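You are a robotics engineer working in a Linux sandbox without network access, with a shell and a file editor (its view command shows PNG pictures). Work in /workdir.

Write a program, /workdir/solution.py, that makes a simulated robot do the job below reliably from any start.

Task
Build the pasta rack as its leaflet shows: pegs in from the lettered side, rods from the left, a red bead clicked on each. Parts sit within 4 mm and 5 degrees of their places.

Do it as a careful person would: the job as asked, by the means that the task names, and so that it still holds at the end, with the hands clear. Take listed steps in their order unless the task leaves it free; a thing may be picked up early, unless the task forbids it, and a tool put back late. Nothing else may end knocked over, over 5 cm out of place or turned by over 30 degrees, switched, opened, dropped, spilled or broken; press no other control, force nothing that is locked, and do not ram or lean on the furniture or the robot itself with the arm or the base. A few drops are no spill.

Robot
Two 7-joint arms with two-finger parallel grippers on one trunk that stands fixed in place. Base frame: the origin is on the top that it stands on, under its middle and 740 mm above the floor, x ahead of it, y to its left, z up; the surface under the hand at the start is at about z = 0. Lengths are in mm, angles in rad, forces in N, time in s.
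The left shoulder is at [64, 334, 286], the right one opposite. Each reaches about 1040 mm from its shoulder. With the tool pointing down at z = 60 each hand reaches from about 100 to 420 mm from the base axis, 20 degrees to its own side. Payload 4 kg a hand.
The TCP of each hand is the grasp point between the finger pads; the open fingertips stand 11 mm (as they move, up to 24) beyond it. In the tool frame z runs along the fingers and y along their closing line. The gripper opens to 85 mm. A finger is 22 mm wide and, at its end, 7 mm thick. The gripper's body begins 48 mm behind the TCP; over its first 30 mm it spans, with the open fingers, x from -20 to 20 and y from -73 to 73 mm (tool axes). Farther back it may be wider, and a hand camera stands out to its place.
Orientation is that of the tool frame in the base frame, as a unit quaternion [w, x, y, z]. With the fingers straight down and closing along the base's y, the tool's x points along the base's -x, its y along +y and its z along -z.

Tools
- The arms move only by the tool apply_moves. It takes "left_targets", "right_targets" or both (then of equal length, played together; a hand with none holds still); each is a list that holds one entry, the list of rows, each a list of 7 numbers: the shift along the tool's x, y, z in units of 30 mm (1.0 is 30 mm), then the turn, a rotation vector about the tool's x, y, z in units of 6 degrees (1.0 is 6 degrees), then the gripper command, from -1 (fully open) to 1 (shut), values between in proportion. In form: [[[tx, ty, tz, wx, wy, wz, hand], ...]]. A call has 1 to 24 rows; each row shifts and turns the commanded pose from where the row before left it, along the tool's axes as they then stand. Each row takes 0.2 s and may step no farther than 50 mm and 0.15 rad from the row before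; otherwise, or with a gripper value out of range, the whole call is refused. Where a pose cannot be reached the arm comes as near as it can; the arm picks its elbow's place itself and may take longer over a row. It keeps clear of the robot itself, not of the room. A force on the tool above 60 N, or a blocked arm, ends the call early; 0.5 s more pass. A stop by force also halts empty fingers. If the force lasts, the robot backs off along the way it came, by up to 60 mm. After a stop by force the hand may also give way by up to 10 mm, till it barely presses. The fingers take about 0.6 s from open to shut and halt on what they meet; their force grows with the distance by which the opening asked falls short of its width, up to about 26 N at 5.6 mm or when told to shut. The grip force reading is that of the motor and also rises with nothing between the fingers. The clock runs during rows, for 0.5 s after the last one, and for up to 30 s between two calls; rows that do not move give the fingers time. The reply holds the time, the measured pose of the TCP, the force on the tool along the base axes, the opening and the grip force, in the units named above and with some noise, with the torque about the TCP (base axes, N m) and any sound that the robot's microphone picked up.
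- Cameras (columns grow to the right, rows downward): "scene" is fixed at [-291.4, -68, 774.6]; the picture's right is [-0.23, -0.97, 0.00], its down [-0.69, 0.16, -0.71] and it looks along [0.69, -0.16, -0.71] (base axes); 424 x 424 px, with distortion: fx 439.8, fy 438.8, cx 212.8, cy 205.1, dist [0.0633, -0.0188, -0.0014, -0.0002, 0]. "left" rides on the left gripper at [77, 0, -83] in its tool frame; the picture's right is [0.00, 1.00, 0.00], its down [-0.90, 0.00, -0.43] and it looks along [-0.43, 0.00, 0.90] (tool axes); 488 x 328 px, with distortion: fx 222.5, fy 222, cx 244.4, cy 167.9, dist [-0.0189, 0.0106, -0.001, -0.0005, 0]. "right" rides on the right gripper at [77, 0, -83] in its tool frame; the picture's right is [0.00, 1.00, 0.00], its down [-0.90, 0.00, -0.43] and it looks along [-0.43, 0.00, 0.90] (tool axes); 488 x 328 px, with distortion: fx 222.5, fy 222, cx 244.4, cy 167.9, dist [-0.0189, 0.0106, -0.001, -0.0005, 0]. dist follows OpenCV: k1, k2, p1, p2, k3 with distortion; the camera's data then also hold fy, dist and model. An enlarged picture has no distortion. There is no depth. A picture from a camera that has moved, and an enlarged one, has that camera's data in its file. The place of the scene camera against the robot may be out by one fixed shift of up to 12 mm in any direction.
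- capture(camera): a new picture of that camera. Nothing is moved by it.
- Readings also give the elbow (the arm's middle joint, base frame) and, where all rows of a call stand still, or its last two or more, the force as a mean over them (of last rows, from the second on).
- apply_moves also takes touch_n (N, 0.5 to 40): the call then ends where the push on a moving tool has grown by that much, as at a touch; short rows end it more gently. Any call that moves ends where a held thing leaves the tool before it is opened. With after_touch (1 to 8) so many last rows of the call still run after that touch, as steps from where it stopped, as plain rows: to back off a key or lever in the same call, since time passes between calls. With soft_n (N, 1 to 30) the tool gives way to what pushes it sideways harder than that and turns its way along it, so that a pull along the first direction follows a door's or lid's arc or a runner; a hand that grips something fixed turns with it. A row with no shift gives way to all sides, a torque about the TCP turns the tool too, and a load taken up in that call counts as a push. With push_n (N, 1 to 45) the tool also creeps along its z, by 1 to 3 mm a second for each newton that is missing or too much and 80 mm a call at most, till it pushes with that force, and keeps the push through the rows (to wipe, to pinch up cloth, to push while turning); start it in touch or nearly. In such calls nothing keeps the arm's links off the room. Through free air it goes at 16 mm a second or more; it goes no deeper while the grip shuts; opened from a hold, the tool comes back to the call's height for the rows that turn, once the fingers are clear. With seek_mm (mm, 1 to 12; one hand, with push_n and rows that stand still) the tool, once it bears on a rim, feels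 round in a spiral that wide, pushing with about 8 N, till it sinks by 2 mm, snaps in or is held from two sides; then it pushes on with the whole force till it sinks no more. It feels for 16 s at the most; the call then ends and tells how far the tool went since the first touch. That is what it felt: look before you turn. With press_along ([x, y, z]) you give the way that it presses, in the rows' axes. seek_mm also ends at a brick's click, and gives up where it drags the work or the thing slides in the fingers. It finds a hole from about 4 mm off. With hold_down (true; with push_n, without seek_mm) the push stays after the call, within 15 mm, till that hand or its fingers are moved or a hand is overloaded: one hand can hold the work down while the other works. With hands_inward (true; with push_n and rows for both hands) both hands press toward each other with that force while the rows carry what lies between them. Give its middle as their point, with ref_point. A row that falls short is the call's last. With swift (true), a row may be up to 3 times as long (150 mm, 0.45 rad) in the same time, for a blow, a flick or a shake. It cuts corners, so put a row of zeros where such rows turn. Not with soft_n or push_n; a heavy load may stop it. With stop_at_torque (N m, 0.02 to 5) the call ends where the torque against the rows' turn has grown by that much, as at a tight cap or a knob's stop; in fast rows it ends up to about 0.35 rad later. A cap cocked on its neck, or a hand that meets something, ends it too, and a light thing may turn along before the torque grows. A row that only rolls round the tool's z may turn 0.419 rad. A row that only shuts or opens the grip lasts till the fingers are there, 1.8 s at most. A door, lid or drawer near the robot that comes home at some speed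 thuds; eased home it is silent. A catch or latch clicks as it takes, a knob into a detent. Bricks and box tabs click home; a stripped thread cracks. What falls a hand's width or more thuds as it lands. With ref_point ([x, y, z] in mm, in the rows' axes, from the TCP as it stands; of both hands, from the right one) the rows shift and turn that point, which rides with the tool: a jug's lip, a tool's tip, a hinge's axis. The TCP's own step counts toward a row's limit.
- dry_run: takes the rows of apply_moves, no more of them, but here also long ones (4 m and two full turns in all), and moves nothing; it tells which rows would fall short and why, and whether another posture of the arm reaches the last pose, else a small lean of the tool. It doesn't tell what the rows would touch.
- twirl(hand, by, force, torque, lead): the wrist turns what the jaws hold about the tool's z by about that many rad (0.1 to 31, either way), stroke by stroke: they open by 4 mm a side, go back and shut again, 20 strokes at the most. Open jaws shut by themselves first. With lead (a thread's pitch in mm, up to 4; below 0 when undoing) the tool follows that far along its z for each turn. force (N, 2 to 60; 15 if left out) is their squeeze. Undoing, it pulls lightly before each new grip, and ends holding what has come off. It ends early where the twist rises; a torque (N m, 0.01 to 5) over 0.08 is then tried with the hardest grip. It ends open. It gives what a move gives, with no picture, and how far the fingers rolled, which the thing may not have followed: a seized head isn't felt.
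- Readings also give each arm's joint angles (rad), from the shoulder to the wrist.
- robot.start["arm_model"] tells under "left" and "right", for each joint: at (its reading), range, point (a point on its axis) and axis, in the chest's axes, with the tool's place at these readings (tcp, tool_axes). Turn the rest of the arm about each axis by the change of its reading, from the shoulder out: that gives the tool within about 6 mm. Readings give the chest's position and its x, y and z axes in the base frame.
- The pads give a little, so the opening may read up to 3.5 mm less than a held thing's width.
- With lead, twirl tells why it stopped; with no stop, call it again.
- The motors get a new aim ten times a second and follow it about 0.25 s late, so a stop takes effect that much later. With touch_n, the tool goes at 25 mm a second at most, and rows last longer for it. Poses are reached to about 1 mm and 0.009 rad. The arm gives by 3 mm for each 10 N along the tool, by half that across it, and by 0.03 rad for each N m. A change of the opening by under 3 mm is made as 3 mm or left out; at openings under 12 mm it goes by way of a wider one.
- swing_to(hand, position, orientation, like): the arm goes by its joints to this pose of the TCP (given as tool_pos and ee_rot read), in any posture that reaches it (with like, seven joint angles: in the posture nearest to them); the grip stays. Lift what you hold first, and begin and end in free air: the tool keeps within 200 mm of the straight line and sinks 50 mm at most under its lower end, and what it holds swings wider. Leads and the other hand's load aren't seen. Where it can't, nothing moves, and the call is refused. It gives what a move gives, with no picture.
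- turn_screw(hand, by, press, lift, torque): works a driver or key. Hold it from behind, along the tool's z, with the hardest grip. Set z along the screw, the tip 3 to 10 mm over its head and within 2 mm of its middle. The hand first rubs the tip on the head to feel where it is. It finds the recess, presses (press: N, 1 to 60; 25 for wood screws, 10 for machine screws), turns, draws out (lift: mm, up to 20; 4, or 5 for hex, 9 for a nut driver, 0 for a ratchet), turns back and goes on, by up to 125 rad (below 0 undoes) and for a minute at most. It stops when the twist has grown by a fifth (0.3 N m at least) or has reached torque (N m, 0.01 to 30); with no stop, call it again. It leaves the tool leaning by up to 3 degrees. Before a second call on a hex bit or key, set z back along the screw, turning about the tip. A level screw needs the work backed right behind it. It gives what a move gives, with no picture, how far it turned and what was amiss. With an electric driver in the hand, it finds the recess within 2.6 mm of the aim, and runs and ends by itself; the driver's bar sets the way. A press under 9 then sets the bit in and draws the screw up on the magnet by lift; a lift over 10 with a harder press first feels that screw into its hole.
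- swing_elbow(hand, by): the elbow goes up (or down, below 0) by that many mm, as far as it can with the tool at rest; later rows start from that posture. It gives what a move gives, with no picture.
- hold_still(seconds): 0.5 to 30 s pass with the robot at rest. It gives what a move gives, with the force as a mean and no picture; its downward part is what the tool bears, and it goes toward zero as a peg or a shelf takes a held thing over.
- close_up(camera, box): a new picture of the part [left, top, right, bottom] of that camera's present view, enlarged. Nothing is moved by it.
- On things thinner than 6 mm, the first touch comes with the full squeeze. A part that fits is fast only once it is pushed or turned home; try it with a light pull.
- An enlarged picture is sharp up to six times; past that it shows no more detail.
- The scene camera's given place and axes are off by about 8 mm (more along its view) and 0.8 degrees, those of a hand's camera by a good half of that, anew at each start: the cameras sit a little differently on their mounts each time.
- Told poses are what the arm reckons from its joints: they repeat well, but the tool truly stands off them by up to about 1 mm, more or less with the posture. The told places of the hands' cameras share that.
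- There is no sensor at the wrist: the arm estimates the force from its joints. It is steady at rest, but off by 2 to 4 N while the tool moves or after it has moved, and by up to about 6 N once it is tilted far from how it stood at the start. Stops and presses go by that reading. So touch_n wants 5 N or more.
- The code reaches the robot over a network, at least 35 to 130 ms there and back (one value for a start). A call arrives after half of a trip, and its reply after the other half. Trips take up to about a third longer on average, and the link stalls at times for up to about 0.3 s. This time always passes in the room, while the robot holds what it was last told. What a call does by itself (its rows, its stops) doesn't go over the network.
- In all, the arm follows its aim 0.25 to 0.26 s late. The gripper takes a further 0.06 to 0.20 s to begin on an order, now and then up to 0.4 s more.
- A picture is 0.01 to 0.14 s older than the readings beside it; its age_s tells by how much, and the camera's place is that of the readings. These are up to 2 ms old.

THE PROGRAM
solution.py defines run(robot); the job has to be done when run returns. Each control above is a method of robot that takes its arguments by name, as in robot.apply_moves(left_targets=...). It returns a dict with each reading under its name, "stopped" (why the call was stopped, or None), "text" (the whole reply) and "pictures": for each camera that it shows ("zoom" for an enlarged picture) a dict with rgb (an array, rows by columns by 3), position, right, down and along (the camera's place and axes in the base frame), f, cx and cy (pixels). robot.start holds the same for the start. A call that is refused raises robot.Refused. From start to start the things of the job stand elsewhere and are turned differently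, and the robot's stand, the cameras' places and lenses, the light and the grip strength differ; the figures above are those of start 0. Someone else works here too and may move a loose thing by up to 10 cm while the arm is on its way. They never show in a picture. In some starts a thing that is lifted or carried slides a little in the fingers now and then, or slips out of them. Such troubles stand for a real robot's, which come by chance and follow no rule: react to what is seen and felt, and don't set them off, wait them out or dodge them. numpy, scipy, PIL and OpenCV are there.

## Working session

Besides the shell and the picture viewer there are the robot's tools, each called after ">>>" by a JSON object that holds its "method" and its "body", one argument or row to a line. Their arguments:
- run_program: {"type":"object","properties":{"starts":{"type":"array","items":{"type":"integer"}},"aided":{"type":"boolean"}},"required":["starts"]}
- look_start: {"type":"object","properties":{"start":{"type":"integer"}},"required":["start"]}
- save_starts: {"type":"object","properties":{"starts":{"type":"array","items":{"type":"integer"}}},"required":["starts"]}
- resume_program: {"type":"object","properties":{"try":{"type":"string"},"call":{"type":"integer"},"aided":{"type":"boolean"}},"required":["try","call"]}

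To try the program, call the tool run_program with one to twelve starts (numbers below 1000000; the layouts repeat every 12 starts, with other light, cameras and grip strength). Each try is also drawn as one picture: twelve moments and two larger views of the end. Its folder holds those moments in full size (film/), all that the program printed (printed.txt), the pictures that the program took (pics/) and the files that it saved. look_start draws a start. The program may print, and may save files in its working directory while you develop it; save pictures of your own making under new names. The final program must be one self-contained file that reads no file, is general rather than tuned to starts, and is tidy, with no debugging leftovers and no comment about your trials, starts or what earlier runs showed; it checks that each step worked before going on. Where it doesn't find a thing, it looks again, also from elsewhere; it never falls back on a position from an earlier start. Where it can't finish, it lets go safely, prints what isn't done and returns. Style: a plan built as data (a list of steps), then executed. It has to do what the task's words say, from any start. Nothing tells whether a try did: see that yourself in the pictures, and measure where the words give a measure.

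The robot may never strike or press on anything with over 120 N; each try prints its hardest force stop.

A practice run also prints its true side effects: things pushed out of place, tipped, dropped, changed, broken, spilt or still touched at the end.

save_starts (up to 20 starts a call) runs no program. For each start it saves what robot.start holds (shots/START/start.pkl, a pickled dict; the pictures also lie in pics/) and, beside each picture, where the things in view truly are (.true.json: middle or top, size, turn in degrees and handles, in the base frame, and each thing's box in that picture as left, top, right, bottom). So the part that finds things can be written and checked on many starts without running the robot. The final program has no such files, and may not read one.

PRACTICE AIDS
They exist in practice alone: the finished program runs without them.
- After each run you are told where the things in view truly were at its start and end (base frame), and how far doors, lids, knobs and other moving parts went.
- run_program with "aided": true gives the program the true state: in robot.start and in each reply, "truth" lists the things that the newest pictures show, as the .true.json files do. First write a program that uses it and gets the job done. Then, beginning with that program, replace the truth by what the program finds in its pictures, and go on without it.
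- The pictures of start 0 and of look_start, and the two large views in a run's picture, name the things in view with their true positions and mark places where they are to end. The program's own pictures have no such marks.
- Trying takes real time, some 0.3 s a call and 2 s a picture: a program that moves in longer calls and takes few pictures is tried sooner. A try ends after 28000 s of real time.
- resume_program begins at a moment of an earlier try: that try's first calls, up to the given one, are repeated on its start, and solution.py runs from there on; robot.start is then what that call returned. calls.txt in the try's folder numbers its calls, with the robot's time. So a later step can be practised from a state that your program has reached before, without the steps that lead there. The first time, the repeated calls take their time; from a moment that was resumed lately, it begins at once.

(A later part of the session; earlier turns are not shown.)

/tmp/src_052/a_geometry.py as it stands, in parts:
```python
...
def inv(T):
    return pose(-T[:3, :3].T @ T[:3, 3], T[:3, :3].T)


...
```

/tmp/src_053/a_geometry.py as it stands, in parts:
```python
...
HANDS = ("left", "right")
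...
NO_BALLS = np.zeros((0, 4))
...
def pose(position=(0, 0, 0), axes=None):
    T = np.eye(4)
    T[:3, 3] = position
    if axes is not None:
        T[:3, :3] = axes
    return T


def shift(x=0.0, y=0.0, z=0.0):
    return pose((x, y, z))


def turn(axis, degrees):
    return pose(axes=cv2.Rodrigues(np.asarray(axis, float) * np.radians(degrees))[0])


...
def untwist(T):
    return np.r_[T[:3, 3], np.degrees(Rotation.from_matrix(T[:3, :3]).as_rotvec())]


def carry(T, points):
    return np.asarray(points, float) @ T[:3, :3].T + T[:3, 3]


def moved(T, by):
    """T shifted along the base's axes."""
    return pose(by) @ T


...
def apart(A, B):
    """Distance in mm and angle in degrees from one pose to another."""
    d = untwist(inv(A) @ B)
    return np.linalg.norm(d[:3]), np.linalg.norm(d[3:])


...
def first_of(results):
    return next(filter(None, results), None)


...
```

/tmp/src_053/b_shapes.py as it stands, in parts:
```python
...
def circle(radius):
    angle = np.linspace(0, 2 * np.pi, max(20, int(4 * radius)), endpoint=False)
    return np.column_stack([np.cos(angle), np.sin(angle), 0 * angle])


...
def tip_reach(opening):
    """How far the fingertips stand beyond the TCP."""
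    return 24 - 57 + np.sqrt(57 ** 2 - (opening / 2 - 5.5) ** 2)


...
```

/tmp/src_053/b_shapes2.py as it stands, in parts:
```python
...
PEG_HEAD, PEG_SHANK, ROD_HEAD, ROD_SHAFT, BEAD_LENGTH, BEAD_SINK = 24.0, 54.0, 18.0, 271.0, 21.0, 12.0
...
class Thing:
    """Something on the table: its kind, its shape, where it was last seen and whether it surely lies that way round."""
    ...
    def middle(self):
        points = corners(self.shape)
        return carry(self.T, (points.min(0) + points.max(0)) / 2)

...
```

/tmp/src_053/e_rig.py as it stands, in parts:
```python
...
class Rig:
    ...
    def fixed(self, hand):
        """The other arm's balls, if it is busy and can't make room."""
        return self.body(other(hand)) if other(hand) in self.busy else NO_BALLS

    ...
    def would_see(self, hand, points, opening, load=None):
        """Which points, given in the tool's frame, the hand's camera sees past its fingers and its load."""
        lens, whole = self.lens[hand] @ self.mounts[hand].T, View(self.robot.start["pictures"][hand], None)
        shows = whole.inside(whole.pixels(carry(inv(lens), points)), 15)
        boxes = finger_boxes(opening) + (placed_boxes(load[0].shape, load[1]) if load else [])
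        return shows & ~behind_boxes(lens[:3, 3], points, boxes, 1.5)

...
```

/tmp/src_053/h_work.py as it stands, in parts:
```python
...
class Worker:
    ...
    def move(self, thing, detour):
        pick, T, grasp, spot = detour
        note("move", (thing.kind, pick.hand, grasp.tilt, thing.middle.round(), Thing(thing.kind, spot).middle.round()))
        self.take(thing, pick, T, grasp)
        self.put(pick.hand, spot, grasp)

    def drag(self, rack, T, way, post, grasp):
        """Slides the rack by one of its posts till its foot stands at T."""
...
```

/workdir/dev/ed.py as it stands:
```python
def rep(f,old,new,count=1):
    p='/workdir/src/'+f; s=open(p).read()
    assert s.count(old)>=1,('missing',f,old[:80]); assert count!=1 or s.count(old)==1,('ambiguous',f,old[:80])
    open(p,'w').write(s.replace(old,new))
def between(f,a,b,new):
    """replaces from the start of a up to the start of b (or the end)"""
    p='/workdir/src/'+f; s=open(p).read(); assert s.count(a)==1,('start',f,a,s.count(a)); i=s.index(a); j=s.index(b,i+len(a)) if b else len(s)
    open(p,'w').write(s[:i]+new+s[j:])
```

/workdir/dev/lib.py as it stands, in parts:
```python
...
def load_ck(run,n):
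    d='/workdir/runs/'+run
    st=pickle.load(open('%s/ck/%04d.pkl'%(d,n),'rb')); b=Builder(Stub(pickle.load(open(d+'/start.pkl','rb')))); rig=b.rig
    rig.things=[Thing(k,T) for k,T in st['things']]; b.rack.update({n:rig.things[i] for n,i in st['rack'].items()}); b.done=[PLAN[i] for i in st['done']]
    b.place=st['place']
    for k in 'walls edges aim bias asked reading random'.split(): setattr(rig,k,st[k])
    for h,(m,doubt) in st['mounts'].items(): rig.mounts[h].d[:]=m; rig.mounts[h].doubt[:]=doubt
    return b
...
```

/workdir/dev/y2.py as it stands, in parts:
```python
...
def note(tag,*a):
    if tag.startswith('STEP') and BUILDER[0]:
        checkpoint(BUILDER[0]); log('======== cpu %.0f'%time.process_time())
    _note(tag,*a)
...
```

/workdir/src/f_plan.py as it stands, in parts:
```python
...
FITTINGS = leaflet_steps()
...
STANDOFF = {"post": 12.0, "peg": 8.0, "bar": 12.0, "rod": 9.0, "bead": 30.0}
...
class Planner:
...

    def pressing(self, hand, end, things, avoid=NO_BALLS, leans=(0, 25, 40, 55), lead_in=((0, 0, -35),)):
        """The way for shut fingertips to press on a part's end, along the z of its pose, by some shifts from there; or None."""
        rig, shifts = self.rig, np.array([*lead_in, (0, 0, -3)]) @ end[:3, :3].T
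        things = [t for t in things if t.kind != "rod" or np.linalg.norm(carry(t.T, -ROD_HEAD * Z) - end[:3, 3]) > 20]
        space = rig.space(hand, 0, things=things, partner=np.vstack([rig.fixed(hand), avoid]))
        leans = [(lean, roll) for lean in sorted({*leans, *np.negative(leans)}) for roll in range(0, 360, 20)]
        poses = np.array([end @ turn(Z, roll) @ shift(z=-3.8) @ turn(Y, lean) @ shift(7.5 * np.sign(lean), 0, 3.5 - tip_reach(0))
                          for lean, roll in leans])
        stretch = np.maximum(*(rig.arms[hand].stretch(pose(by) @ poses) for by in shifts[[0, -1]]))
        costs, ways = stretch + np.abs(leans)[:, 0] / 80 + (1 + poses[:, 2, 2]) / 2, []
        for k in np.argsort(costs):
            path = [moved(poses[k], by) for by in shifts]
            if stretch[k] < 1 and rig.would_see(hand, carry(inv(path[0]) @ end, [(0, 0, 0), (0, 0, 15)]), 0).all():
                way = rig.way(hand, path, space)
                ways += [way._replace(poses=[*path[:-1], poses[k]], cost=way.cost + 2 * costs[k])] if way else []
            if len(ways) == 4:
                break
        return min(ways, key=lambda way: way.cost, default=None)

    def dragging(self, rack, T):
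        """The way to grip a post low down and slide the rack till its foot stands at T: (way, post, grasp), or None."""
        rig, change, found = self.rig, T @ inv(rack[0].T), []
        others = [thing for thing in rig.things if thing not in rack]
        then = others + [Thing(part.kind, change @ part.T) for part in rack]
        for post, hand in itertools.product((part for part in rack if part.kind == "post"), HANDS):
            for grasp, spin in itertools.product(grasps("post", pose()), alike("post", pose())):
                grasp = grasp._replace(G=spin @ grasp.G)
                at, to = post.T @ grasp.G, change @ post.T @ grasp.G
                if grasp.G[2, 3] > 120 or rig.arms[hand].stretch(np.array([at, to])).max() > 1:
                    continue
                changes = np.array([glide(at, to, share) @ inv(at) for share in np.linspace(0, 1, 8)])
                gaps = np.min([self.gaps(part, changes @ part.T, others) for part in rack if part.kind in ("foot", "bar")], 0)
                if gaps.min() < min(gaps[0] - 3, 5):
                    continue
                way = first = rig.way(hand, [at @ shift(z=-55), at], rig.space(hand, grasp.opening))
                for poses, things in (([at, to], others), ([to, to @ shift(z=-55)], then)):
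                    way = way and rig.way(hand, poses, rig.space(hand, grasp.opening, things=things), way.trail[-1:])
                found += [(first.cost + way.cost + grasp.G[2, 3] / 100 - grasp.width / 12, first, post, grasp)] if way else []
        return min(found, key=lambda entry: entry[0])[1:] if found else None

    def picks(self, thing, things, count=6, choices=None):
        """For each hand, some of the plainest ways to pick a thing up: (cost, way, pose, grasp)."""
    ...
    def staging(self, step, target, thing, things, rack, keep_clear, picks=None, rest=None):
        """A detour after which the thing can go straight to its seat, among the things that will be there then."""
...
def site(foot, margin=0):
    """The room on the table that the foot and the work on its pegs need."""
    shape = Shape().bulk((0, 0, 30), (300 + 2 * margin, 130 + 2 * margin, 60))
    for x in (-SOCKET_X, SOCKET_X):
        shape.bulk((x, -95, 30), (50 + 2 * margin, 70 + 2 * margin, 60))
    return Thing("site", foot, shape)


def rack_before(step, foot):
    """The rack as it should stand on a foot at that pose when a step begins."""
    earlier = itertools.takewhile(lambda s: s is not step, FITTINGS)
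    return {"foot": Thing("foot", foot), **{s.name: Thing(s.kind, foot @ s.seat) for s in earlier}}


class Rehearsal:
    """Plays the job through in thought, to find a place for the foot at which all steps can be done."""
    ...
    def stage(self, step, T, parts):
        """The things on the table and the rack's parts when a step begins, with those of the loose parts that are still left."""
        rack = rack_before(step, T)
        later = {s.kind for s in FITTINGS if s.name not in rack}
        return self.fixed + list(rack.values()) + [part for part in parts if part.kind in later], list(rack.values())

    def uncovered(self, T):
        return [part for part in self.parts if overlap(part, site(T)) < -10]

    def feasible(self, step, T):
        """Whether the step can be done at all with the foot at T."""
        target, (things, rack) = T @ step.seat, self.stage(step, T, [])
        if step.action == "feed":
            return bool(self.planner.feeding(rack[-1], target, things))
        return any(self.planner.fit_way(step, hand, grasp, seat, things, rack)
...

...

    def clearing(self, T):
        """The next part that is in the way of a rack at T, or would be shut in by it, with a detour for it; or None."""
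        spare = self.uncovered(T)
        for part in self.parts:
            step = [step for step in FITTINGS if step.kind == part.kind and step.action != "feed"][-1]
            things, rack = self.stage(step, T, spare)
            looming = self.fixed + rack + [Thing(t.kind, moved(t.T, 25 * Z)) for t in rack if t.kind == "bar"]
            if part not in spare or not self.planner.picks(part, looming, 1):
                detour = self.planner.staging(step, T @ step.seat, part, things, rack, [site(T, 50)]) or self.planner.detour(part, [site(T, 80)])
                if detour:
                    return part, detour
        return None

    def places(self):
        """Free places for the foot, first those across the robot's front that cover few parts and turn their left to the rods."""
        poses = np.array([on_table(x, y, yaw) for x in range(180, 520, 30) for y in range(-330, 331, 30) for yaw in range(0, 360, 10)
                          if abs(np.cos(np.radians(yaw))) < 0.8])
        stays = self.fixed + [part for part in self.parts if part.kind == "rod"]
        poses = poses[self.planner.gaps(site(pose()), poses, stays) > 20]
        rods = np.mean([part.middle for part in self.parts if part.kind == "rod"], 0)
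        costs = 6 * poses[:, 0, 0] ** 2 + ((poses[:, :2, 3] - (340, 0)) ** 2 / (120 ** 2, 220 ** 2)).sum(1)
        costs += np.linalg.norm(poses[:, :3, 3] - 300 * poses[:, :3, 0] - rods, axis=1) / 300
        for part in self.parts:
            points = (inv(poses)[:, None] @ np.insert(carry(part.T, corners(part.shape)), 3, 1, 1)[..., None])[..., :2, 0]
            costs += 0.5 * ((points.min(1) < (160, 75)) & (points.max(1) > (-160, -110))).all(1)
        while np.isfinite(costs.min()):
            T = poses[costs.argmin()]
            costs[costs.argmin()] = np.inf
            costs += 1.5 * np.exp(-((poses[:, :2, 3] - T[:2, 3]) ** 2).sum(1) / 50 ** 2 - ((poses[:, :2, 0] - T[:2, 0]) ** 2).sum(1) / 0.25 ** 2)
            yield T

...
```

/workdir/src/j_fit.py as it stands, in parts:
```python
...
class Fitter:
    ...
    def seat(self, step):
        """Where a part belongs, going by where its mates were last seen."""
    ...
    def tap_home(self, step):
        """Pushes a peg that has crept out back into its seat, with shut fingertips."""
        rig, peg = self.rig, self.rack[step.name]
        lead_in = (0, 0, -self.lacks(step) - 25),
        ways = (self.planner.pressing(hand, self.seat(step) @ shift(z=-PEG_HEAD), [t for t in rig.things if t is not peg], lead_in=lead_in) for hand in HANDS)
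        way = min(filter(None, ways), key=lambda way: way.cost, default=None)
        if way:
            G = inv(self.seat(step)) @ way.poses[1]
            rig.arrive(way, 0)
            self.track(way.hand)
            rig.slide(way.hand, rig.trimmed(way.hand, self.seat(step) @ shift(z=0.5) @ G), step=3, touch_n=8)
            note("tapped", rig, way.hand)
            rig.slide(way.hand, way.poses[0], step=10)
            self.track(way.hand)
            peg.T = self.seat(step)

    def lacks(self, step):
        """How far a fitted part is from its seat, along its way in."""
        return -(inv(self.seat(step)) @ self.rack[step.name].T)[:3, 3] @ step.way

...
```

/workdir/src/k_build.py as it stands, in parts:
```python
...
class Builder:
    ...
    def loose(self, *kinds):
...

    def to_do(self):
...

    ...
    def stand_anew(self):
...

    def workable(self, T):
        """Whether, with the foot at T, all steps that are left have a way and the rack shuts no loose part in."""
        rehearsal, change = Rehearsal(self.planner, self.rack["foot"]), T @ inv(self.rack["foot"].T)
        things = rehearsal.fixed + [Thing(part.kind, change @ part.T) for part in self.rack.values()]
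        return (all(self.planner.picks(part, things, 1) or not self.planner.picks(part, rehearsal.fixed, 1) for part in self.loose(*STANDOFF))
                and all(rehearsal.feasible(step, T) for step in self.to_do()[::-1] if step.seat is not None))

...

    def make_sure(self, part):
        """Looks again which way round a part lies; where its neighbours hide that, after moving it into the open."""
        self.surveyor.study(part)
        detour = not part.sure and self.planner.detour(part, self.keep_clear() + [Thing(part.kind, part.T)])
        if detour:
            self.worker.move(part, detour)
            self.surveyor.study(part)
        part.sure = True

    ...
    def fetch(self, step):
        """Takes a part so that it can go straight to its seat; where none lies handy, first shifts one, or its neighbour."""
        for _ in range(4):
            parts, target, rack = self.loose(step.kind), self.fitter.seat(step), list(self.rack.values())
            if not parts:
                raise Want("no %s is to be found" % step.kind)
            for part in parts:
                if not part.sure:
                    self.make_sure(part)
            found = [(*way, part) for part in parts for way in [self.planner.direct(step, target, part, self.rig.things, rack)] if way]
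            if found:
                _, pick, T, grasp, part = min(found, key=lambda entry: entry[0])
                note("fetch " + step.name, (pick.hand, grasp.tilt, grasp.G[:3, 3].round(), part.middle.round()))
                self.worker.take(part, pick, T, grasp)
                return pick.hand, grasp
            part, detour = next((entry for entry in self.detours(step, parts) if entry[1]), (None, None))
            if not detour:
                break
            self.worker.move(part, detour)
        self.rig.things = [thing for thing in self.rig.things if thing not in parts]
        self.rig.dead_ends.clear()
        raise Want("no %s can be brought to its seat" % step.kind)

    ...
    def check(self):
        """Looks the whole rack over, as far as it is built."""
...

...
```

```bash
cd /workdir && cat src/h_work.py; cat /tmp/x120.py; cat dev/lib.py
```

```text
# ------------------------------------------------------------------ handling the parts

ON_TABLE = (4, 4, 0, 0, 0, 3)
IN_HAND, SLID, SWUNG = (1.2, 0.5, 1.2, 0.5, 0.5, 0.5), (12, 0.5, 12, 0.5, 1, 0.5), (2, 0.5, 2, 0.5, 10, 0.5)
CREPT, GUIDED = (10, 0.5, 10, 0.5, 4, 0.5), (1, 0.5, 12, 0.5, 0.5, 0)
SWINGS = [side * angle for angle in (3, 7, 12, 20, 30, 42, 55, 70, 90) for side in (-1, 1)]
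RING = [(0, 0)] + [tuple(radius * circle(1)[k, :2]) for radius, every in ((7, 4), (15, 2)) for k in range(0, 20, every)]
Search = namedtuple("Search", "leeway shifts")
ACROSS = Search((15, 15, 0, 0, 0, 5), [(x, y, 0, 0, 0, 0) for x, y in RING])
NEARBY = Search((6, 6, 0, 0, 0, 3), ACROSS.shifts[:6])
ALONG = Search((6, 6, 5, 0, 0, 3), NEARBY.shifts + [(0, 0, z, 0, 0, 0) for z in range(-35, 15, 7)])
ASKEW = Search((0, 0, 15, 6, 0, 0), [(0, 0, z, yaw, 0, 0) for yaw in (0, -4, 4, -8, 8) for z in (0, -7, 7, -15, 15)])


class Worker:
    """Takes, measures, sets down and fits parts."""

    def __init__(self, rig):
        self.rig, self.planner = rig, Planner(rig)
        self.pinch, self.grasped, self.taken, self.in_hand, self.alarms = {}, {}, {}, None, []

    def screens(self, view, thing):
        """What may stand between a camera and a thing."""
        held = {entry[0]: (hand, entry[1]) for hand, entry in self.rig.load.items() if entry}
        screens = []
        for t in self.rig.things:
            T = self.rig.sighted(held[t][0]) @ held[t][1] if t in held else t.T
            if t is not thing and np.linalg.norm(T[:3, 3] - thing.T[:3, 3]) < 450 and t.kind in SHAPES:
                screens.append((t.shape, lambda T=T: view.of(T), 1.5 if t in held else -0.3))
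        return screens

    def measure(self, view, thing, leeway=ON_TABLE, seat=None, pivot=np.zeros(3), search=ACROSS):
        """Refines where a thing is from a picture, and tells whether it was seen there; None if too little of it could show.

        A thing on the table slides about; one with a seat sways about a point of that.
        """
        anchor, pivot = (thing.T, pose(thing.middle)) if seat is None else (seat, seat @ pose(pivot))
        start, screens = untwist(inv(pivot) @ thing.T @ inv(anchor) @ pivot), self.screens(view, thing)

        def sights(loose):
            return [Sight(view, thing.shape, lambda: view.of(loose.T), screens)]

        guesses = [(0, Loose(anchor, leeway, pivot, start))]
        shown = len(sights(guesses[0][1])[0].outline()[0])
        if shown < 20:
            note("hidden", (thing.kind, shown))
            return None
        if shown > 60 or thing.kind in ("peg", "bead") or search is ASKEW:
            guesses += [(0.08, Loose(anchor, np.maximum(leeway, search.leeway), pivot, start + by)) for by in search.shifts]
        loose, result = best_fit(sights, guesses, 0.8)
        note("measure", thing.kind, sights(loose)[0], loose, result)
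        seen = result.good and (result.support > 0.78 or thing.kind != "bead" or seat is not None)
        seen = seen and (result.support + result.weakest > 1.1 or thing.kind != "foot")
        if seen:
            thing.T = loose.T
        return bool(seen)

    def measure_held(self, hand, close_view=None, guided=False):
        """Refines how the hand holds its load, and tells whether that has kept still.

        It may have slid or swung between the pads; if a hole guides it, it can only have slid lengthwise.
        """
        rig, pinch, H = self.rig, self.pinch[hand], self.grasped[hand]
        thing = rig.load[hand][0]
        thing.T = rig.sighted(hand) @ rig.load[hand][1]
        views = [close_view] if close_view else []

        def sights(loose):
            return [Sight(view, thing.shape, lambda view=view: view.of_held(loose.T), self.screens(view, thing)) for view in views]

        if views:
            loose, result = best_fit(sights, [(0, Loose(H, IN_HAND, pinch))])
        if not views or result.weakest < 0.7 or loose.strain > 1:
            views.append(rig.look(hand, carry(thing.T, corners(thing.shape))))
            guesses = [(0, Loose(H, IN_HAND, pinch))]
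            if sum(len(sight.outline()[0]) for sight in sights(guesses[0][1])) < 15:
                return True
            if guided:
                guesses += [(0.07, Loose(H, GUIDED, pose(pinch[:3, 3], H[:3, :3]), (0, 0, z, 0, 0, 0))) for z in (0, -6, 6, -12, 12)]
            else:
                guesses += [(0.13 if thing.kind == "bead" else 0.07, Loose(H, SLID, pinch, (x, 0, z, 0, 0, 0))) for x, z in RING]
                guesses += [(0.07, Loose(H, SWUNG, pinch, (0, 0, 0, 0, angle, 0))) for angle in SWINGS]
            loose, result = best_fit(sights, guesses, 0.94)
            if not thing.shape.rounds and (np.abs(loose.d) > IN_HAND)[::2].any():
                loose.leeway = np.maximum(loose.leeway, CREPT)
                result = fit(sights(loose), [loose], (1.5, 1, 0.7))
        note("held", thing.kind, sights(loose)[-1], loose, result)
        if not result.good:
            raise Trouble("the %s can't be made out in the fingers" % thing.kind)
        rig.load[hand] = thing, loose.T
        if loose.leeway.max() > 9:
            self.grasped[hand] = loose.T
        return loose.leeway.max() < 9 and loose.strain < 2

    def mind_ground(self, hand, place, radius=130):
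        """Looks for anything unknown on the table round a place, and marks it as an obstacle."""
        rig, view = self.rig, self.rig.look(hand)
        points = np.array([(*(place[:2] + step), 8) for step in itertools.product(np.arange(-radius, radius, 4), repeat=2)])
        points = points[np.all([points @ normal < offset - 25 for normal, offset in rig.edges], 0)]
        seen, held = carry(inv(view.camera), points), {entry[0]: rig.sighted(h) @ entry[1] for h, entry in rig.load.items() if entry}
        boxes = [box for t in rig.things for box in placed_boxes(t.shape, held.get(t, t.T), 25 if t.kind == "leaflet" else 9)]
        uv = view.pixels(seen)
        odd = view.inside(uv, 5) & (sample(off_colour(view.rgb), uv)[:, 0] > 0.7) & (sample(view.rgb, uv) @ (1.0, 0, -1.0) > 22)
        eye = view.camera[:3, 3]
        odd = points[odd & ~view.hides(seen, 4) & ~behind_boxes(eye, eye + (points - eye) * eye[2] / (eye[2] - 8), boxes)]
        for alarm in self.alarms:
            odd = odd[~behind_boxes(alarm.T[:3, 3] + 1e5 * Z, odd, boxes_of([alarm]))]
        note("ground", (len(odd), odd.mean(0).round() if len(odd) else ""))
        if len(odd) > 12:
            self.alarm(odd)

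    def alarm(self, points):
        """Marks the table under the points as taken by something unknown."""
        shape = Shape()
        for cell in np.unique(np.round(points[:, :2] / 30) * 30, axis=0):
            shape.bulk((*cell, 22), (40, 40, 44))
        self.alarms.append(Thing("unknown", pose(), shape))
        self.rig.things.append(self.alarms[-1])
        raise Trouble("something unknown lies in the hand's way")

    def close(self, hand, thing, grasp):
        """Shuts the fingers on a thing, which centres it between them."""
        held = inv(self.rig.sighted(hand)) @ thing.T
        pinch = shift(z=tip_reach(grasp.width) - 9)
        off = untwist(inv(pinch) @ held @ grasp.G @ pinch)
        held = pinch @ twist(off * (1, 0, 1, 0, 1, 0)) @ inv(pinch) @ inv(grasp.G)
        opening = self.rig.grip(hand, 0)
        note("grip", self.rig, hand)
        if abs(opening - grasp.width) > 4:
            raise Trouble("the fingers did not get hold of the %s" % thing.kind)
        self.rig.load[hand], self.pinch[hand], self.grasped[hand] = (thing, held), pinch, held

    def seize(self, thing, way, grasp):
        """Measures a thing once more from the start of the way, and grips it; gives the tool's pose there."""
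        rig, hand = self.rig, way.hand
        view = rig.look(hand, carry(thing.T, corners(thing.shape)))
        if not self.measure(view, thing):
            raise Trouble("the %s is not where it was" % thing.kind)
        self.mind_ground(hand, (thing.T @ grasp.G)[:3, 3])
        at = rig.trimmed(hand, thing.T @ grasp.G)
        back = unit(way.poses[0][:3, 3] - way.poses[1][:3, 3])
        rig.slide(hand, moved(at, 45 * back), step=20)
        if rig.slide(hand, at, step=5, touch_n=12):
            rig.slide(hand, moved(at, 60 * back))
            raise Trouble("the fingers met something on their way to the %s" % thing.kind)
        self.close(hand, thing, grasp)
        return at

    def take(self, thing, way, T, grasp):
        rig, hand = self.rig, way.hand
        rig.arrive(way, grasp.opening)
        thing.T, self.taken[hand], self.in_hand = T, (0, way, T, grasp), thing
        at = self.seize(thing, way, grasp)
        rig.slide(hand, moved(at, 12 * Z), step=6)
        rig.slide(hand, moved(at, lift(thing)), step=15)
        note("lifted", rig, hand)
        self.measure_held(hand)

    def release(self, hand, opening, back):
        rig = self.rig
        thing, H = rig.load[hand]
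        thing.T = rig.sighted(hand) @ H
        rig.grip(hand, opening)
        rig.load[hand] = None
        rig.slide(hand, moved(rig.aim[hand], back), step=12)

    def put(self, hand, spot, grasp):
        """Sets the hand's load down; if that has slid so far that the fingers would touch first, as it was taken."""
        rig = self.rig
        thing, H = rig.load[hand]
        way = (self.planner.put_way(hand, thing, spot, grasp._replace(G=inv(H)), rig.things)
               or self.planner.put_way(hand, thing, spot, grasp, rig.things))
        if not way:
            raise Trouble("no way to set the %s down" % thing.kind)
        rig.travel(way)
        self.mind_ground(hand, Thing(thing.kind, spot).middle, 180)
        if not rig.slide(hand, moved(way.poses[1], 8 * Z), step=5, touch_n=10):
            rig.slide(hand, moved(way.poses[1], -0.5 * Z), step=2, touch_n=8)
        note("put %.1f" % (rig.tool(hand) - way.poses[1])[2, 3], rig, hand)
        if (rig.tool(hand) - way.poses[1])[2, 3] > 4.5:
            rig.slide(hand, way.poses[0], step=15)
            if self.measure_held(hand):
                self.alarm(filling_balls((thing, spot)))
            raise Trouble("the %s has shifted in the fingers" % thing.kind)
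        self.release(hand, grasp.opening, 70 * Z)
        thing.T = spot
        if not self.measure(rig.look(hand, carry(thing.T, corners(thing.shape))), thing):
            raise Trouble("the %s has not stayed where it was put" % thing.kind)
        self.in_hand = None

    def move(self, thing, detour):
        pick, T, grasp, spot = detour
        note("move", (thing.kind, pick.hand, grasp.tilt, thing.middle.round(), Thing(thing.kind, spot).middle.round()))
        self.take(thing, pick, T, grasp)
        self.put(pick.hand, spot, grasp)

    def drag(self, rack, T, way, post, grasp):
        """Slides the rack by one of its posts till its foot stands at T."""
        rig, hand, change = self.rig, way.hand, T @ inv(rack[0].T)
        rig.arrive(way, grasp.opening)
        at = self.seize(post, way, grasp)
        rig.slide(hand, change @ at, step=5, touch_n=25)
        note("dragged", rig, hand)
        for part in rack:
            part.T = rig.aim[hand] @ inv(at) @ part.T
        self.release(hand, grasp.opening, -55 * rig.aim[hand][:3, 2])

    def stand_back(self, rack):
        """Lifts the hands away from a rack that may have moved, and gives what room round it they can now keep out of."""
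        rig, foot = self.rig, rack[0].T
        points = carry(inv(foot), np.vstack([carry(part.T, corners(part.shape)) for part in rack]))
        low, high = points.min(0), points.max(0)
        rooms = [Thing("room", foot, Shape().bulk((low + high) / 2, high - low + (2 * margin, 2 * margin, 30))) for margin in (70, 45, 20)]

        def gap(hand, room):
            balls = rig.body(hand)
            return box_gaps(boxes_of([room])[0], balls[:, :3], balls[:, 3]).min()

        for hand in HANDS:
            now, space = rig.tool(hand), rig.space(hand, partner=rig.body(other(hand)))
            if gap(hand, rooms[0]) < 20:
                ups = (moved(now, max(high[2] + 70 - now[2, 3], 30) * Z - back * now[:3, 2] * (1, 1, 0)) for back in (0, 80, 160))
                way = first_of(rig.way(hand, [now, up], space, rig.joints(hand)[None]) for up in ups)
                note("rise", (hand, bool(way), round(gap(hand, rooms[0]))))
                if way:
                    rig.slide(hand, way.poses[1], step=5, touch_n=10)
        note("room", [min(round(gap(hand, room)) for hand in HANDS) for room in rooms])
        return [room for room in rooms if all(gap(hand, room) > 5 for hand in HANDS)][:1]

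    def withdraw(self, hand):
        """Takes a hand a little way out from among the things, by the clearest of a few straight moves."""
        rig, now = self.rig, self.rig.tool(hand)
        space = rig.space(hand, load=rig.load[hand], partner=rig.body(other(hand)))
        ways = [moved(now, 60 * unit(up * Z - back * now[:3, 2])) for up, back in ((1, 0), (1, 1), (0, 1))]
        room = [space.tool_clearance([glide(now, T, share) for share in (0.15, 0.3, 0.6, 1)]).clip(None, 20).sum() for T in ways]
        if space.tool_clearance([now])[0] < 20:
            rig.slide(hand, ways[np.argmax(room)], step=5, touch_n=15)
exec(open('/workdir/dev/lib.py').read())
b=load_ck('053_start120',528); rig=b.rig; pl=b.planner; step=b.to_do()[0]; print(step.name, untwist(b.rack['foot'].T), untwist(b.place))
bar=b.loose('bar')[0]; t=time.time()
P=pl.picks(bar,rig.things); print('picks',[(p[1].hand,p[3].tilt,p[3].G[:3,3].round(),round(p[0],1)) for p in P],time.time()-t)
fixed=[t for t in rig.things if t.kind in('leaflet','rest')]
P2=pl.picks(bar,fixed); print('free',[(p[1].hand,p[3].tilt,round(p[0],1)) for p in P2])
print('workable',b.workable(b.rack['foot'].T), 'feasible',Rehearsal(pl,b.rack['foot']).feasible(step,b.rack['foot'].T))
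print('detour',bool(pl.detour(bar,b.keep_clear()+[Thing('bar',bar.T)])), 'dead',rig.dead_ends)
print('fittings',len(pl.fittings(step,b.fitter.seat(step),bar.T,rig.things)))
import glob,pickle,sys,time,json
for _f in sorted(glob.glob('/workdir/src/*.py')): exec(compile(open(_f).read(),_f,'exec'))
np.set_printoptions(precision=2, suppress=True, linewidth=170)
def draw(sights,sc=2,gamma=1):
    v=sights[0].view
    im=cv2.resize((255*(v.rgb/255.)**gamma).astype(np.uint8),None,fx=sc,fy=sc,interpolation=cv2.INTER_CUBIC)
    for s in sights:
        p,_,_=s.outline()
        for u in v.pixels(carry(s.place(),p)): cv2.circle(im,tuple(int(a) for a in ((u+.5)*sc-.5)*16),16,(0,255,0),-1,cv2.LINE_AA,4)
        if hasattr(s,'target'):
            for u,e in zip(s.target,s.errors()):
                if abs(e)>1: cv2.circle(im,tuple(int(a) for a in ((u+.5)*sc-.5)*16),16,(255,0,255),-1,cv2.LINE_AA,4)
    return im
def mont(ims,cols,out='/tmp/m.png'):
    h=max(i.shape[0] for i in ims);w=max(i.shape[1] for i in ims)
    m=np.zeros((h*(-(-len(ims)//cols)),w*cols,3),np.uint8)
    for k,i in enumerate(ims): m[k//cols*h:k//cols*h+i.shape[0],k%cols*w:k%cols*w+i.shape[1]]=i if i.ndim==3 else i[...,None]
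    cv2.imwrite(out,m[...,::-1])
def dimfit(sights,looses,make,dims,names,reaches=(2,1,1,.7,.7),sig=3):
    """joint fit of poses and dimensions (dev only)"""
    dims=np.array(dims,float)
    for reach in reaches:
        for s in sights: s.shape=make(dims)[s.key]
        fit(sights,looses,(reach,))
        for s in sights: s.match(reach)
        free=[(l,k) for l in looses for k in range(6) if l.leeway[k]>0]
        err=lambda: np.concatenate([s.errors() for s in sights]); e=err(); J=[]
        for l,k in free:
            l.d[k]+=.01;J.append((err()-e)/.01);l.d[k]-=.01
        for k in range(len(dims)):
            d=dims.copy();d[k]+=.002;new=make(d);col=[]
            for s in sights:
                eye=inv(s.place())[:3,3]
                P=np.vstack([new[s.key].marks[:,:3],new[s.key].outline(eye)[0]])
                if not len(s.points): continue
                from scipy.spatial import cKDTree
                idx=cKDTree(P).query(s.points)[1]; old=s.points; e0=s.errors(); ok=np.linalg.norm(P[idx]-old,axis=1)<.01
                s.points=P[idx]; col.append((s.errors()-e0)/.002*ok); s.points=old
            J.append(np.concatenate(col))
        J=np.array(J).T; lee=np.r_[[l.leeway[k] for l,k in free],[sig]*len(dims)]; now=np.r_[[l.d[k] for l,k in free],np.zeros(len(dims))]
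        sc=np.concatenate([np.full(len(s.points),s.scale) for s in sights]);tr=np.concatenate([s.trust for s in sights]); st=np.zeros(len(lee))
        for sh in (1,.6,.4,.3,.25):
            w=tr/(1.5+.6*sc)**2/(1+((e+J@st)/np.maximum(sh*reach*sc,.6))**2)**2
            H=J.T@(J*w[:,None])+np.diag(lee**-2); st=-np.linalg.solve(H,J.T@(w*e)+now/lee**2)
        for (l,k),c in zip(free,st): l.d[k]+=c
        dims+=st[len(free):]
    for s in sights: s.shape=make(dims)[s.key]
    print('support',fit(sights,looses,(.7,)))
    for n,d,s in zip(names,dims,np.sqrt(np.diag(np.linalg.inv(H)))[len(free):]): print('  %s %.2f +- %.2f'%(n,d,s))
    return dims
def vload(d):
    v=View.__new__(View); v.__dict__.update(d); v.mount=Loose(d['mount'],[0]*6); v.slack=Loose(np.eye(4),(0.3,0.3,0.3,.06,.06,.06)); return v
def picload(path):
    p=json.load(open(path+'.json')); p['rgb']=cv2.imread(path+'.png')[...,::-1].copy(); return p
class Shot:
    Refused=Exception
    def __init__(s,n): s.start=pickle.load(open('/workdir/shots/%d/start.pkl'%n,'rb'))
exec(open('/workdir/dev/notes.py').read())
class Stub:
    Refused=Exception; n=0
    def __init__(s,start): s.start=start
def load_views(path):
    start,dumps,reading=pickle.load(open(path,'rb')); rig=Rig(Stub(start)); rig.reading=reading; views=[]
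    for d in dumps:
        v=vload(d); v.mount=rig.mounts[v.hand]; views.append(v)
    return rig,views
def chartpic(views,things,z=16):
    sh,w=layer(views,z); im=np.dstack([sh[...,1]*255,sh[...,0]*255,(w>0)*120]).astype(np.uint8); im=cv2.resize(im,None,fx=2,fy=2)
    for t in things:
        for c,h in t.shape.boxes:
            p=carry(t.T,c+h*np.array(list(itertools.product((-1,1),repeat=3))))[:,:2]
            cv2.polylines(im,[cv2.convexHull((((p-CORNER)/CELL+.5)*2)[:,::-1].astype(np.int32))],True,(0,200,0),1)
    return im[::-1,::-1]
def load_world(d,views=True):
    w=pickle.load(open(d+'/world.pkl','rb')); rig,vs=load_views(d+'/views.pkl')
    for h,m in w['mounts'].items(): rig.mounts[h].d[:]=m
    rig.things=[Thing(k,T) for k,T in w['things']]; rig.walls,rig.edges=w['walls'],w['edges']
    return rig,vs
def load_ck(run,n):
    d='/workdir/runs/'+run
    st=pickle.load(open('%s/ck/%04d.pkl'%(d,n),'rb')); b=Builder(Stub(pickle.load(open(d+'/start.pkl','rb')))); rig=b.rig
    rig.things=[Thing(k,T) for k,T in st['things']]; b.rack.update({n:rig.things[i] for n,i in st['rack'].items()}); b.done=[PLAN[i] for i in st['done']]
    b.place=st['place']
    for k in 'walls edges aim bias asked reading random'.split(): setattr(rig,k,st[k])
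    for h,(m,doubt) in st['mounts'].items(): rig.mounts[h].d[:]=m; rig.mounts[h].doubt[:]=doubt
    return b
class Fake:
    """kinematic stand-in for swings"""
    class Refused(Exception): pass
    def __init__(s,rig): s.rig=rig; s.start=rig.robot.start; s.n=0; s.travel=0; rig.robot=s; RIG[0]=None
    def set(s,hand,q):
        r=dict(s.rig.reading,stopped=None,text=''); T=s.rig.arms[hand].tool(np.array(q)[None])[0]; x,y,z,w=Rotation.from_matrix(T[:3,:3]).as_quat()
        s.travel+=np.abs(np.array(q)-s.rig.joints(hand)).max(); r[hand+'_joint angles']=list(q); r[hand+'_tool_pos']=T[:3,3]; r[hand+'_ee_rot']=[w,x,y,z]; s.n+=1; return r
    def swing_to(s,hand,position,orientation,like): return s.set(hand,like)
    def hold_still(s,seconds): return dict(s.rig.reading,stopped=None,text='')
```

```bash
cd /workdir && python - <<'EOF'
import sys; sys.path.insert(0,'/workdir/dev')
from ed import *
between('f_plan.py','    def pressing(self, hand','    def dragging(self, rack, T):','''    def pressing(self, hand, end, things, avoid=NO_BALLS, lead_in=35):
        """The way for shut fingertips to press on a part's end, along the z of its pose, from so far off; or None."""
        rig, shifts = self.rig, np.outer((-lead_in, -3), end[:3, 2])
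        things = [t for t in things if t.kind != "rod" or np.linalg.norm(carry(t.T, -ROD_HEAD * Z) - end[:3, 3]) > 20]
        space = rig.space(hand, 0, things=things, partner=np.vstack([rig.fixed(hand), avoid]))
        leans = [(lean, roll) for lean in (-55, -40, -25, 0, 25, 40, 55) for roll in range(0, 360, 20)]
        poses = np.array([end @ turn(Z, roll) @ shift(z=-3.8) @ turn(Y, lean) @ shift(7.5 * np.sign(lean), 0, 3.5 - tip_reach(0))
                          for lean, roll in leans])
        stretch = np.maximum(*(rig.arms[hand].stretch(pose(by) @ poses) for by in shifts))
        costs, ways = stretch + np.abs(leans)[:, 0] / 80 + (1 + poses[:, 2, 2]) / 2, []
        for k in np.argsort(costs):
            path = [moved(poses[k], by) for by in shifts]
            if stretch[k] < 1 and rig.would_see(hand, carry(inv(path[0]) @ end, [(0, 0, 0), (0, 0, 15)]), 0).all():
                way = rig.way(hand, path, space)
                ways += [way._replace(poses=[path[0], poses[k]], cost=way.cost + 2 * costs[k])] if way else []
            if len(ways) == 4:
                break
        return min(ways, key=lambda way: way.cost, default=None)

''')
rep('j_fit.py','''        lead_in = (0, 0, -self.lacks(step) - 25),
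        ways = (self.planner.pressing(hand, self.seat(step) @ shift(z=-PEG_HEAD), [t for t in rig.things if t is not peg], lead_in=lead_in) for hand in HANDS)
''','''        head, others = self.seat(step) @ shift(z=-PEG_HEAD), [thing for thing in rig.things if thing is not peg]
        ways = (self.planner.pressing(hand, head, others, lead_in=self.lacks(step) + 25) for hand in HANDS)
''')
rep('f_plan.py','''def rack_before(step, foot):''','''def last_taking(kind):
    """The step that takes the last part of a kind from the table."""
    return [step for step in FITTINGS if step.kind == kind and step.action != "feed"][-1]


def rack_before(step, foot):''')
between('f_plan.py','    def clearing(self, T):','    def places(self):','''    def shuts_in(self, part, T):
        """Whether a rack at T would keep both hands from a loose part by the time that it is needed."""
        rack = list(rack_before(last_taking(part.kind), T).values())
        raised = [Thing(thing.kind, moved(thing.T, 25 * Z)) for thing in rack if thing.kind == "bar"]
        return not self.planner.picks(part, self.fixed + rack + raised, 1)

    def clearing(self, T):
        """The next part that is in the way of a rack at T, or would be shut in by it, with a detour for it; or None."""
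        spare = self.uncovered(T)
        for part in self.parts:
            if part not in spare or self.shuts_in(part, T):
                step = last_taking(part.kind)
                detour = self.planner.staging(step, T @ step.seat, part, *self.stage(step, T, spare), [site(T, 50)])
                detour = detour or self.planner.detour(part, [site(T, 80)])
                if detour:
                    return part, detour
        return None

''')
between('k_build.py','    def workable(self, T):','    def make_sure(self, part):','''    def workable(self, T, parts):
        """Whether, with the foot at T, the rack shuts none of the loose parts in and all steps that are left have a way."""
        rehearsal = Rehearsal(self.planner, self.rack["foot"])
        return (not any(rehearsal.shuts_in(part, T) and self.planner.picks(part, rehearsal.fixed, 1) for part in parts)
                and all(rehearsal.feasible(step, T) for step in self.to_do()[::-1] if step.seat is not None))

    def make_workable(self, parts):
        """Slides the rack to where the job can go on with these loose parts, unless it can as it is; tells whether it did."""
        foot, rack = self.rack["foot"], list(self.rack.values())
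        note("off place", np.round(apart(foot.T, self.place), 1))
        if self.workable(foot.T, parts):
            self.place = foot.T
            return False
        if len(rack) == 1:
            self.stand_anew()
        places = (moved(self.place, far * way) for far in (0, 30, 60) for way in (circle(1)[::3] if far else [X]))
        found = first_of((T, *way) for T in places for way in [self.planner.dragging(rack, T)] if way and self.workable(T, parts))
        note("drag to", found and untwist(found[0]))
        if found:
            self.worker.drag(rack, *found)
            self.check()
        return bool(found)

    def keep_workable(self, step):
        """Where the rack has been pushed so that the rest of the job can't be done, brings it back to where it can."""
        foot = self.rack["foot"]
        if np.less(apart(foot.T, self.place), (10, 2)).all() and Rehearsal(self.planner, foot).feasible(step, foot.T):
            return
        for _ in range(3):
            if not self.make_workable(self.loose(*STANDOFF)):
                break

''')
rep('k_build.py','''            if not detour:
                break
            self.worker.move(part, detour)
        self.rig.things''','''            if detour:
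                self.worker.move(part, detour)
            elif not self.make_workable(parts):
                break
        self.rig.things''')
EOF
grep -n "def first_of" -A4 src/*.py
cat > /tmp/x120.py <<'EOF'
exec(open('/workdir/dev/lib.py').read())
import os
cks=sorted(int(f[:4]) for f in os.listdir('/workdir/runs/053_start120/ck')); print(cks[:14])
for n in cks[2:9]:
    b=load_ck('053_start120',n); rig=b.rig; pl=b.planner; step=b.to_do()[0]; foot=b.rack['foot']; t=time.time()
    R=Rehearsal(pl,foot); parts=b.loose(*STANDOFF)
    print(n,step.name, untwist(foot.T)[[0,1,5]], untwist(b.place)[[0,1,5]],[(p.kind,p.middle.round()) for p in parts if R.shuts_in(p,foot.T)], round(time.time()-t))
b=load_ck('053_start120',528); rig=b.rig; pl=b.planner; rack=list(b.rack.values()); parts=b.loose('bar'); t=time.time()
for far in (0,30,60):
    for way in (circle(1)[::3] if far else [X]):
        T=moved(b.place,far*way); print(far,way.round(1),bool(pl.dragging(rack,T)),not Rehearsal(pl,rack[0]).shuts_in(parts[0],T),b.workable(T,parts),round(time.time()-t))
EOF
timeout 560 python /tmp/x120.py
```

```text
src/a_geometry.py:95:def first_of(results):
src/a_geometry.py-96-    return next(filter(None, results), None)
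src/a_geometry.py-97-
src/a_geometry.py-98-
src/a_geometry.py-99-def other(hand):
[0, 159, 223, 266, 307, 373, 430, 505, 528, 631, 755, 794]
223 left post [ 360.58 -299.25   60.16] [ 360. -300.   60.] [] 4
266 right post [ 360.76 -298.3    60.13] [ 360. -300.   60.] [] 4
307 right post [ 360.98 -299.19   60.12] [ 360. -300.   60.] [] 4
373 left peg [ 361.13 -298.98   60.05] [ 360. -300.   60.] [] 4
430 right peg [ 344.16 -288.35   56.16] [ 360. -300.   60.] [('bar', array([ 889., -304.,   22.]))] 4
505 left cross bar [ 340.59 -284.03   55.78] [ 344.16 -288.35   56.16] [('bar', array([ 889., -304.,   22.]))] 4
528 right cross bar [ 340.59 -284.03   55.78] [ 344.16 -288.35   56.16] [('bar', array([ 889., -304.,   22.]))] 4
0 [1. 0. 0.] True False False 4
30 [1. 0. 0.] True False False 9
30 [0.6 0.8 0. ] True False False 14
30 [-0.3  1.   0. ] True False False 18
30 [-1.   0.3  0. ] False False False 20
30 [-0.8 -0.6  0. ] True False False 24
30 [-0. -1.  0.] True False False 29
30 [ 0.8 -0.6  0. ] True True True 36
60 [1. 0. 0.] True False False 41
60 [0.6 0.8 0. ] True False False 46
60 [-0.3  1.   0. ] False False False 48
60 [-1.   0.3  0. ] False False False 49
60 [-0.8 -0.6  0. ] True False False 54
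60 [-0. -1.  0.] True True True 62
60 [ 0.8 -0.6  0. ] True True True 71
```

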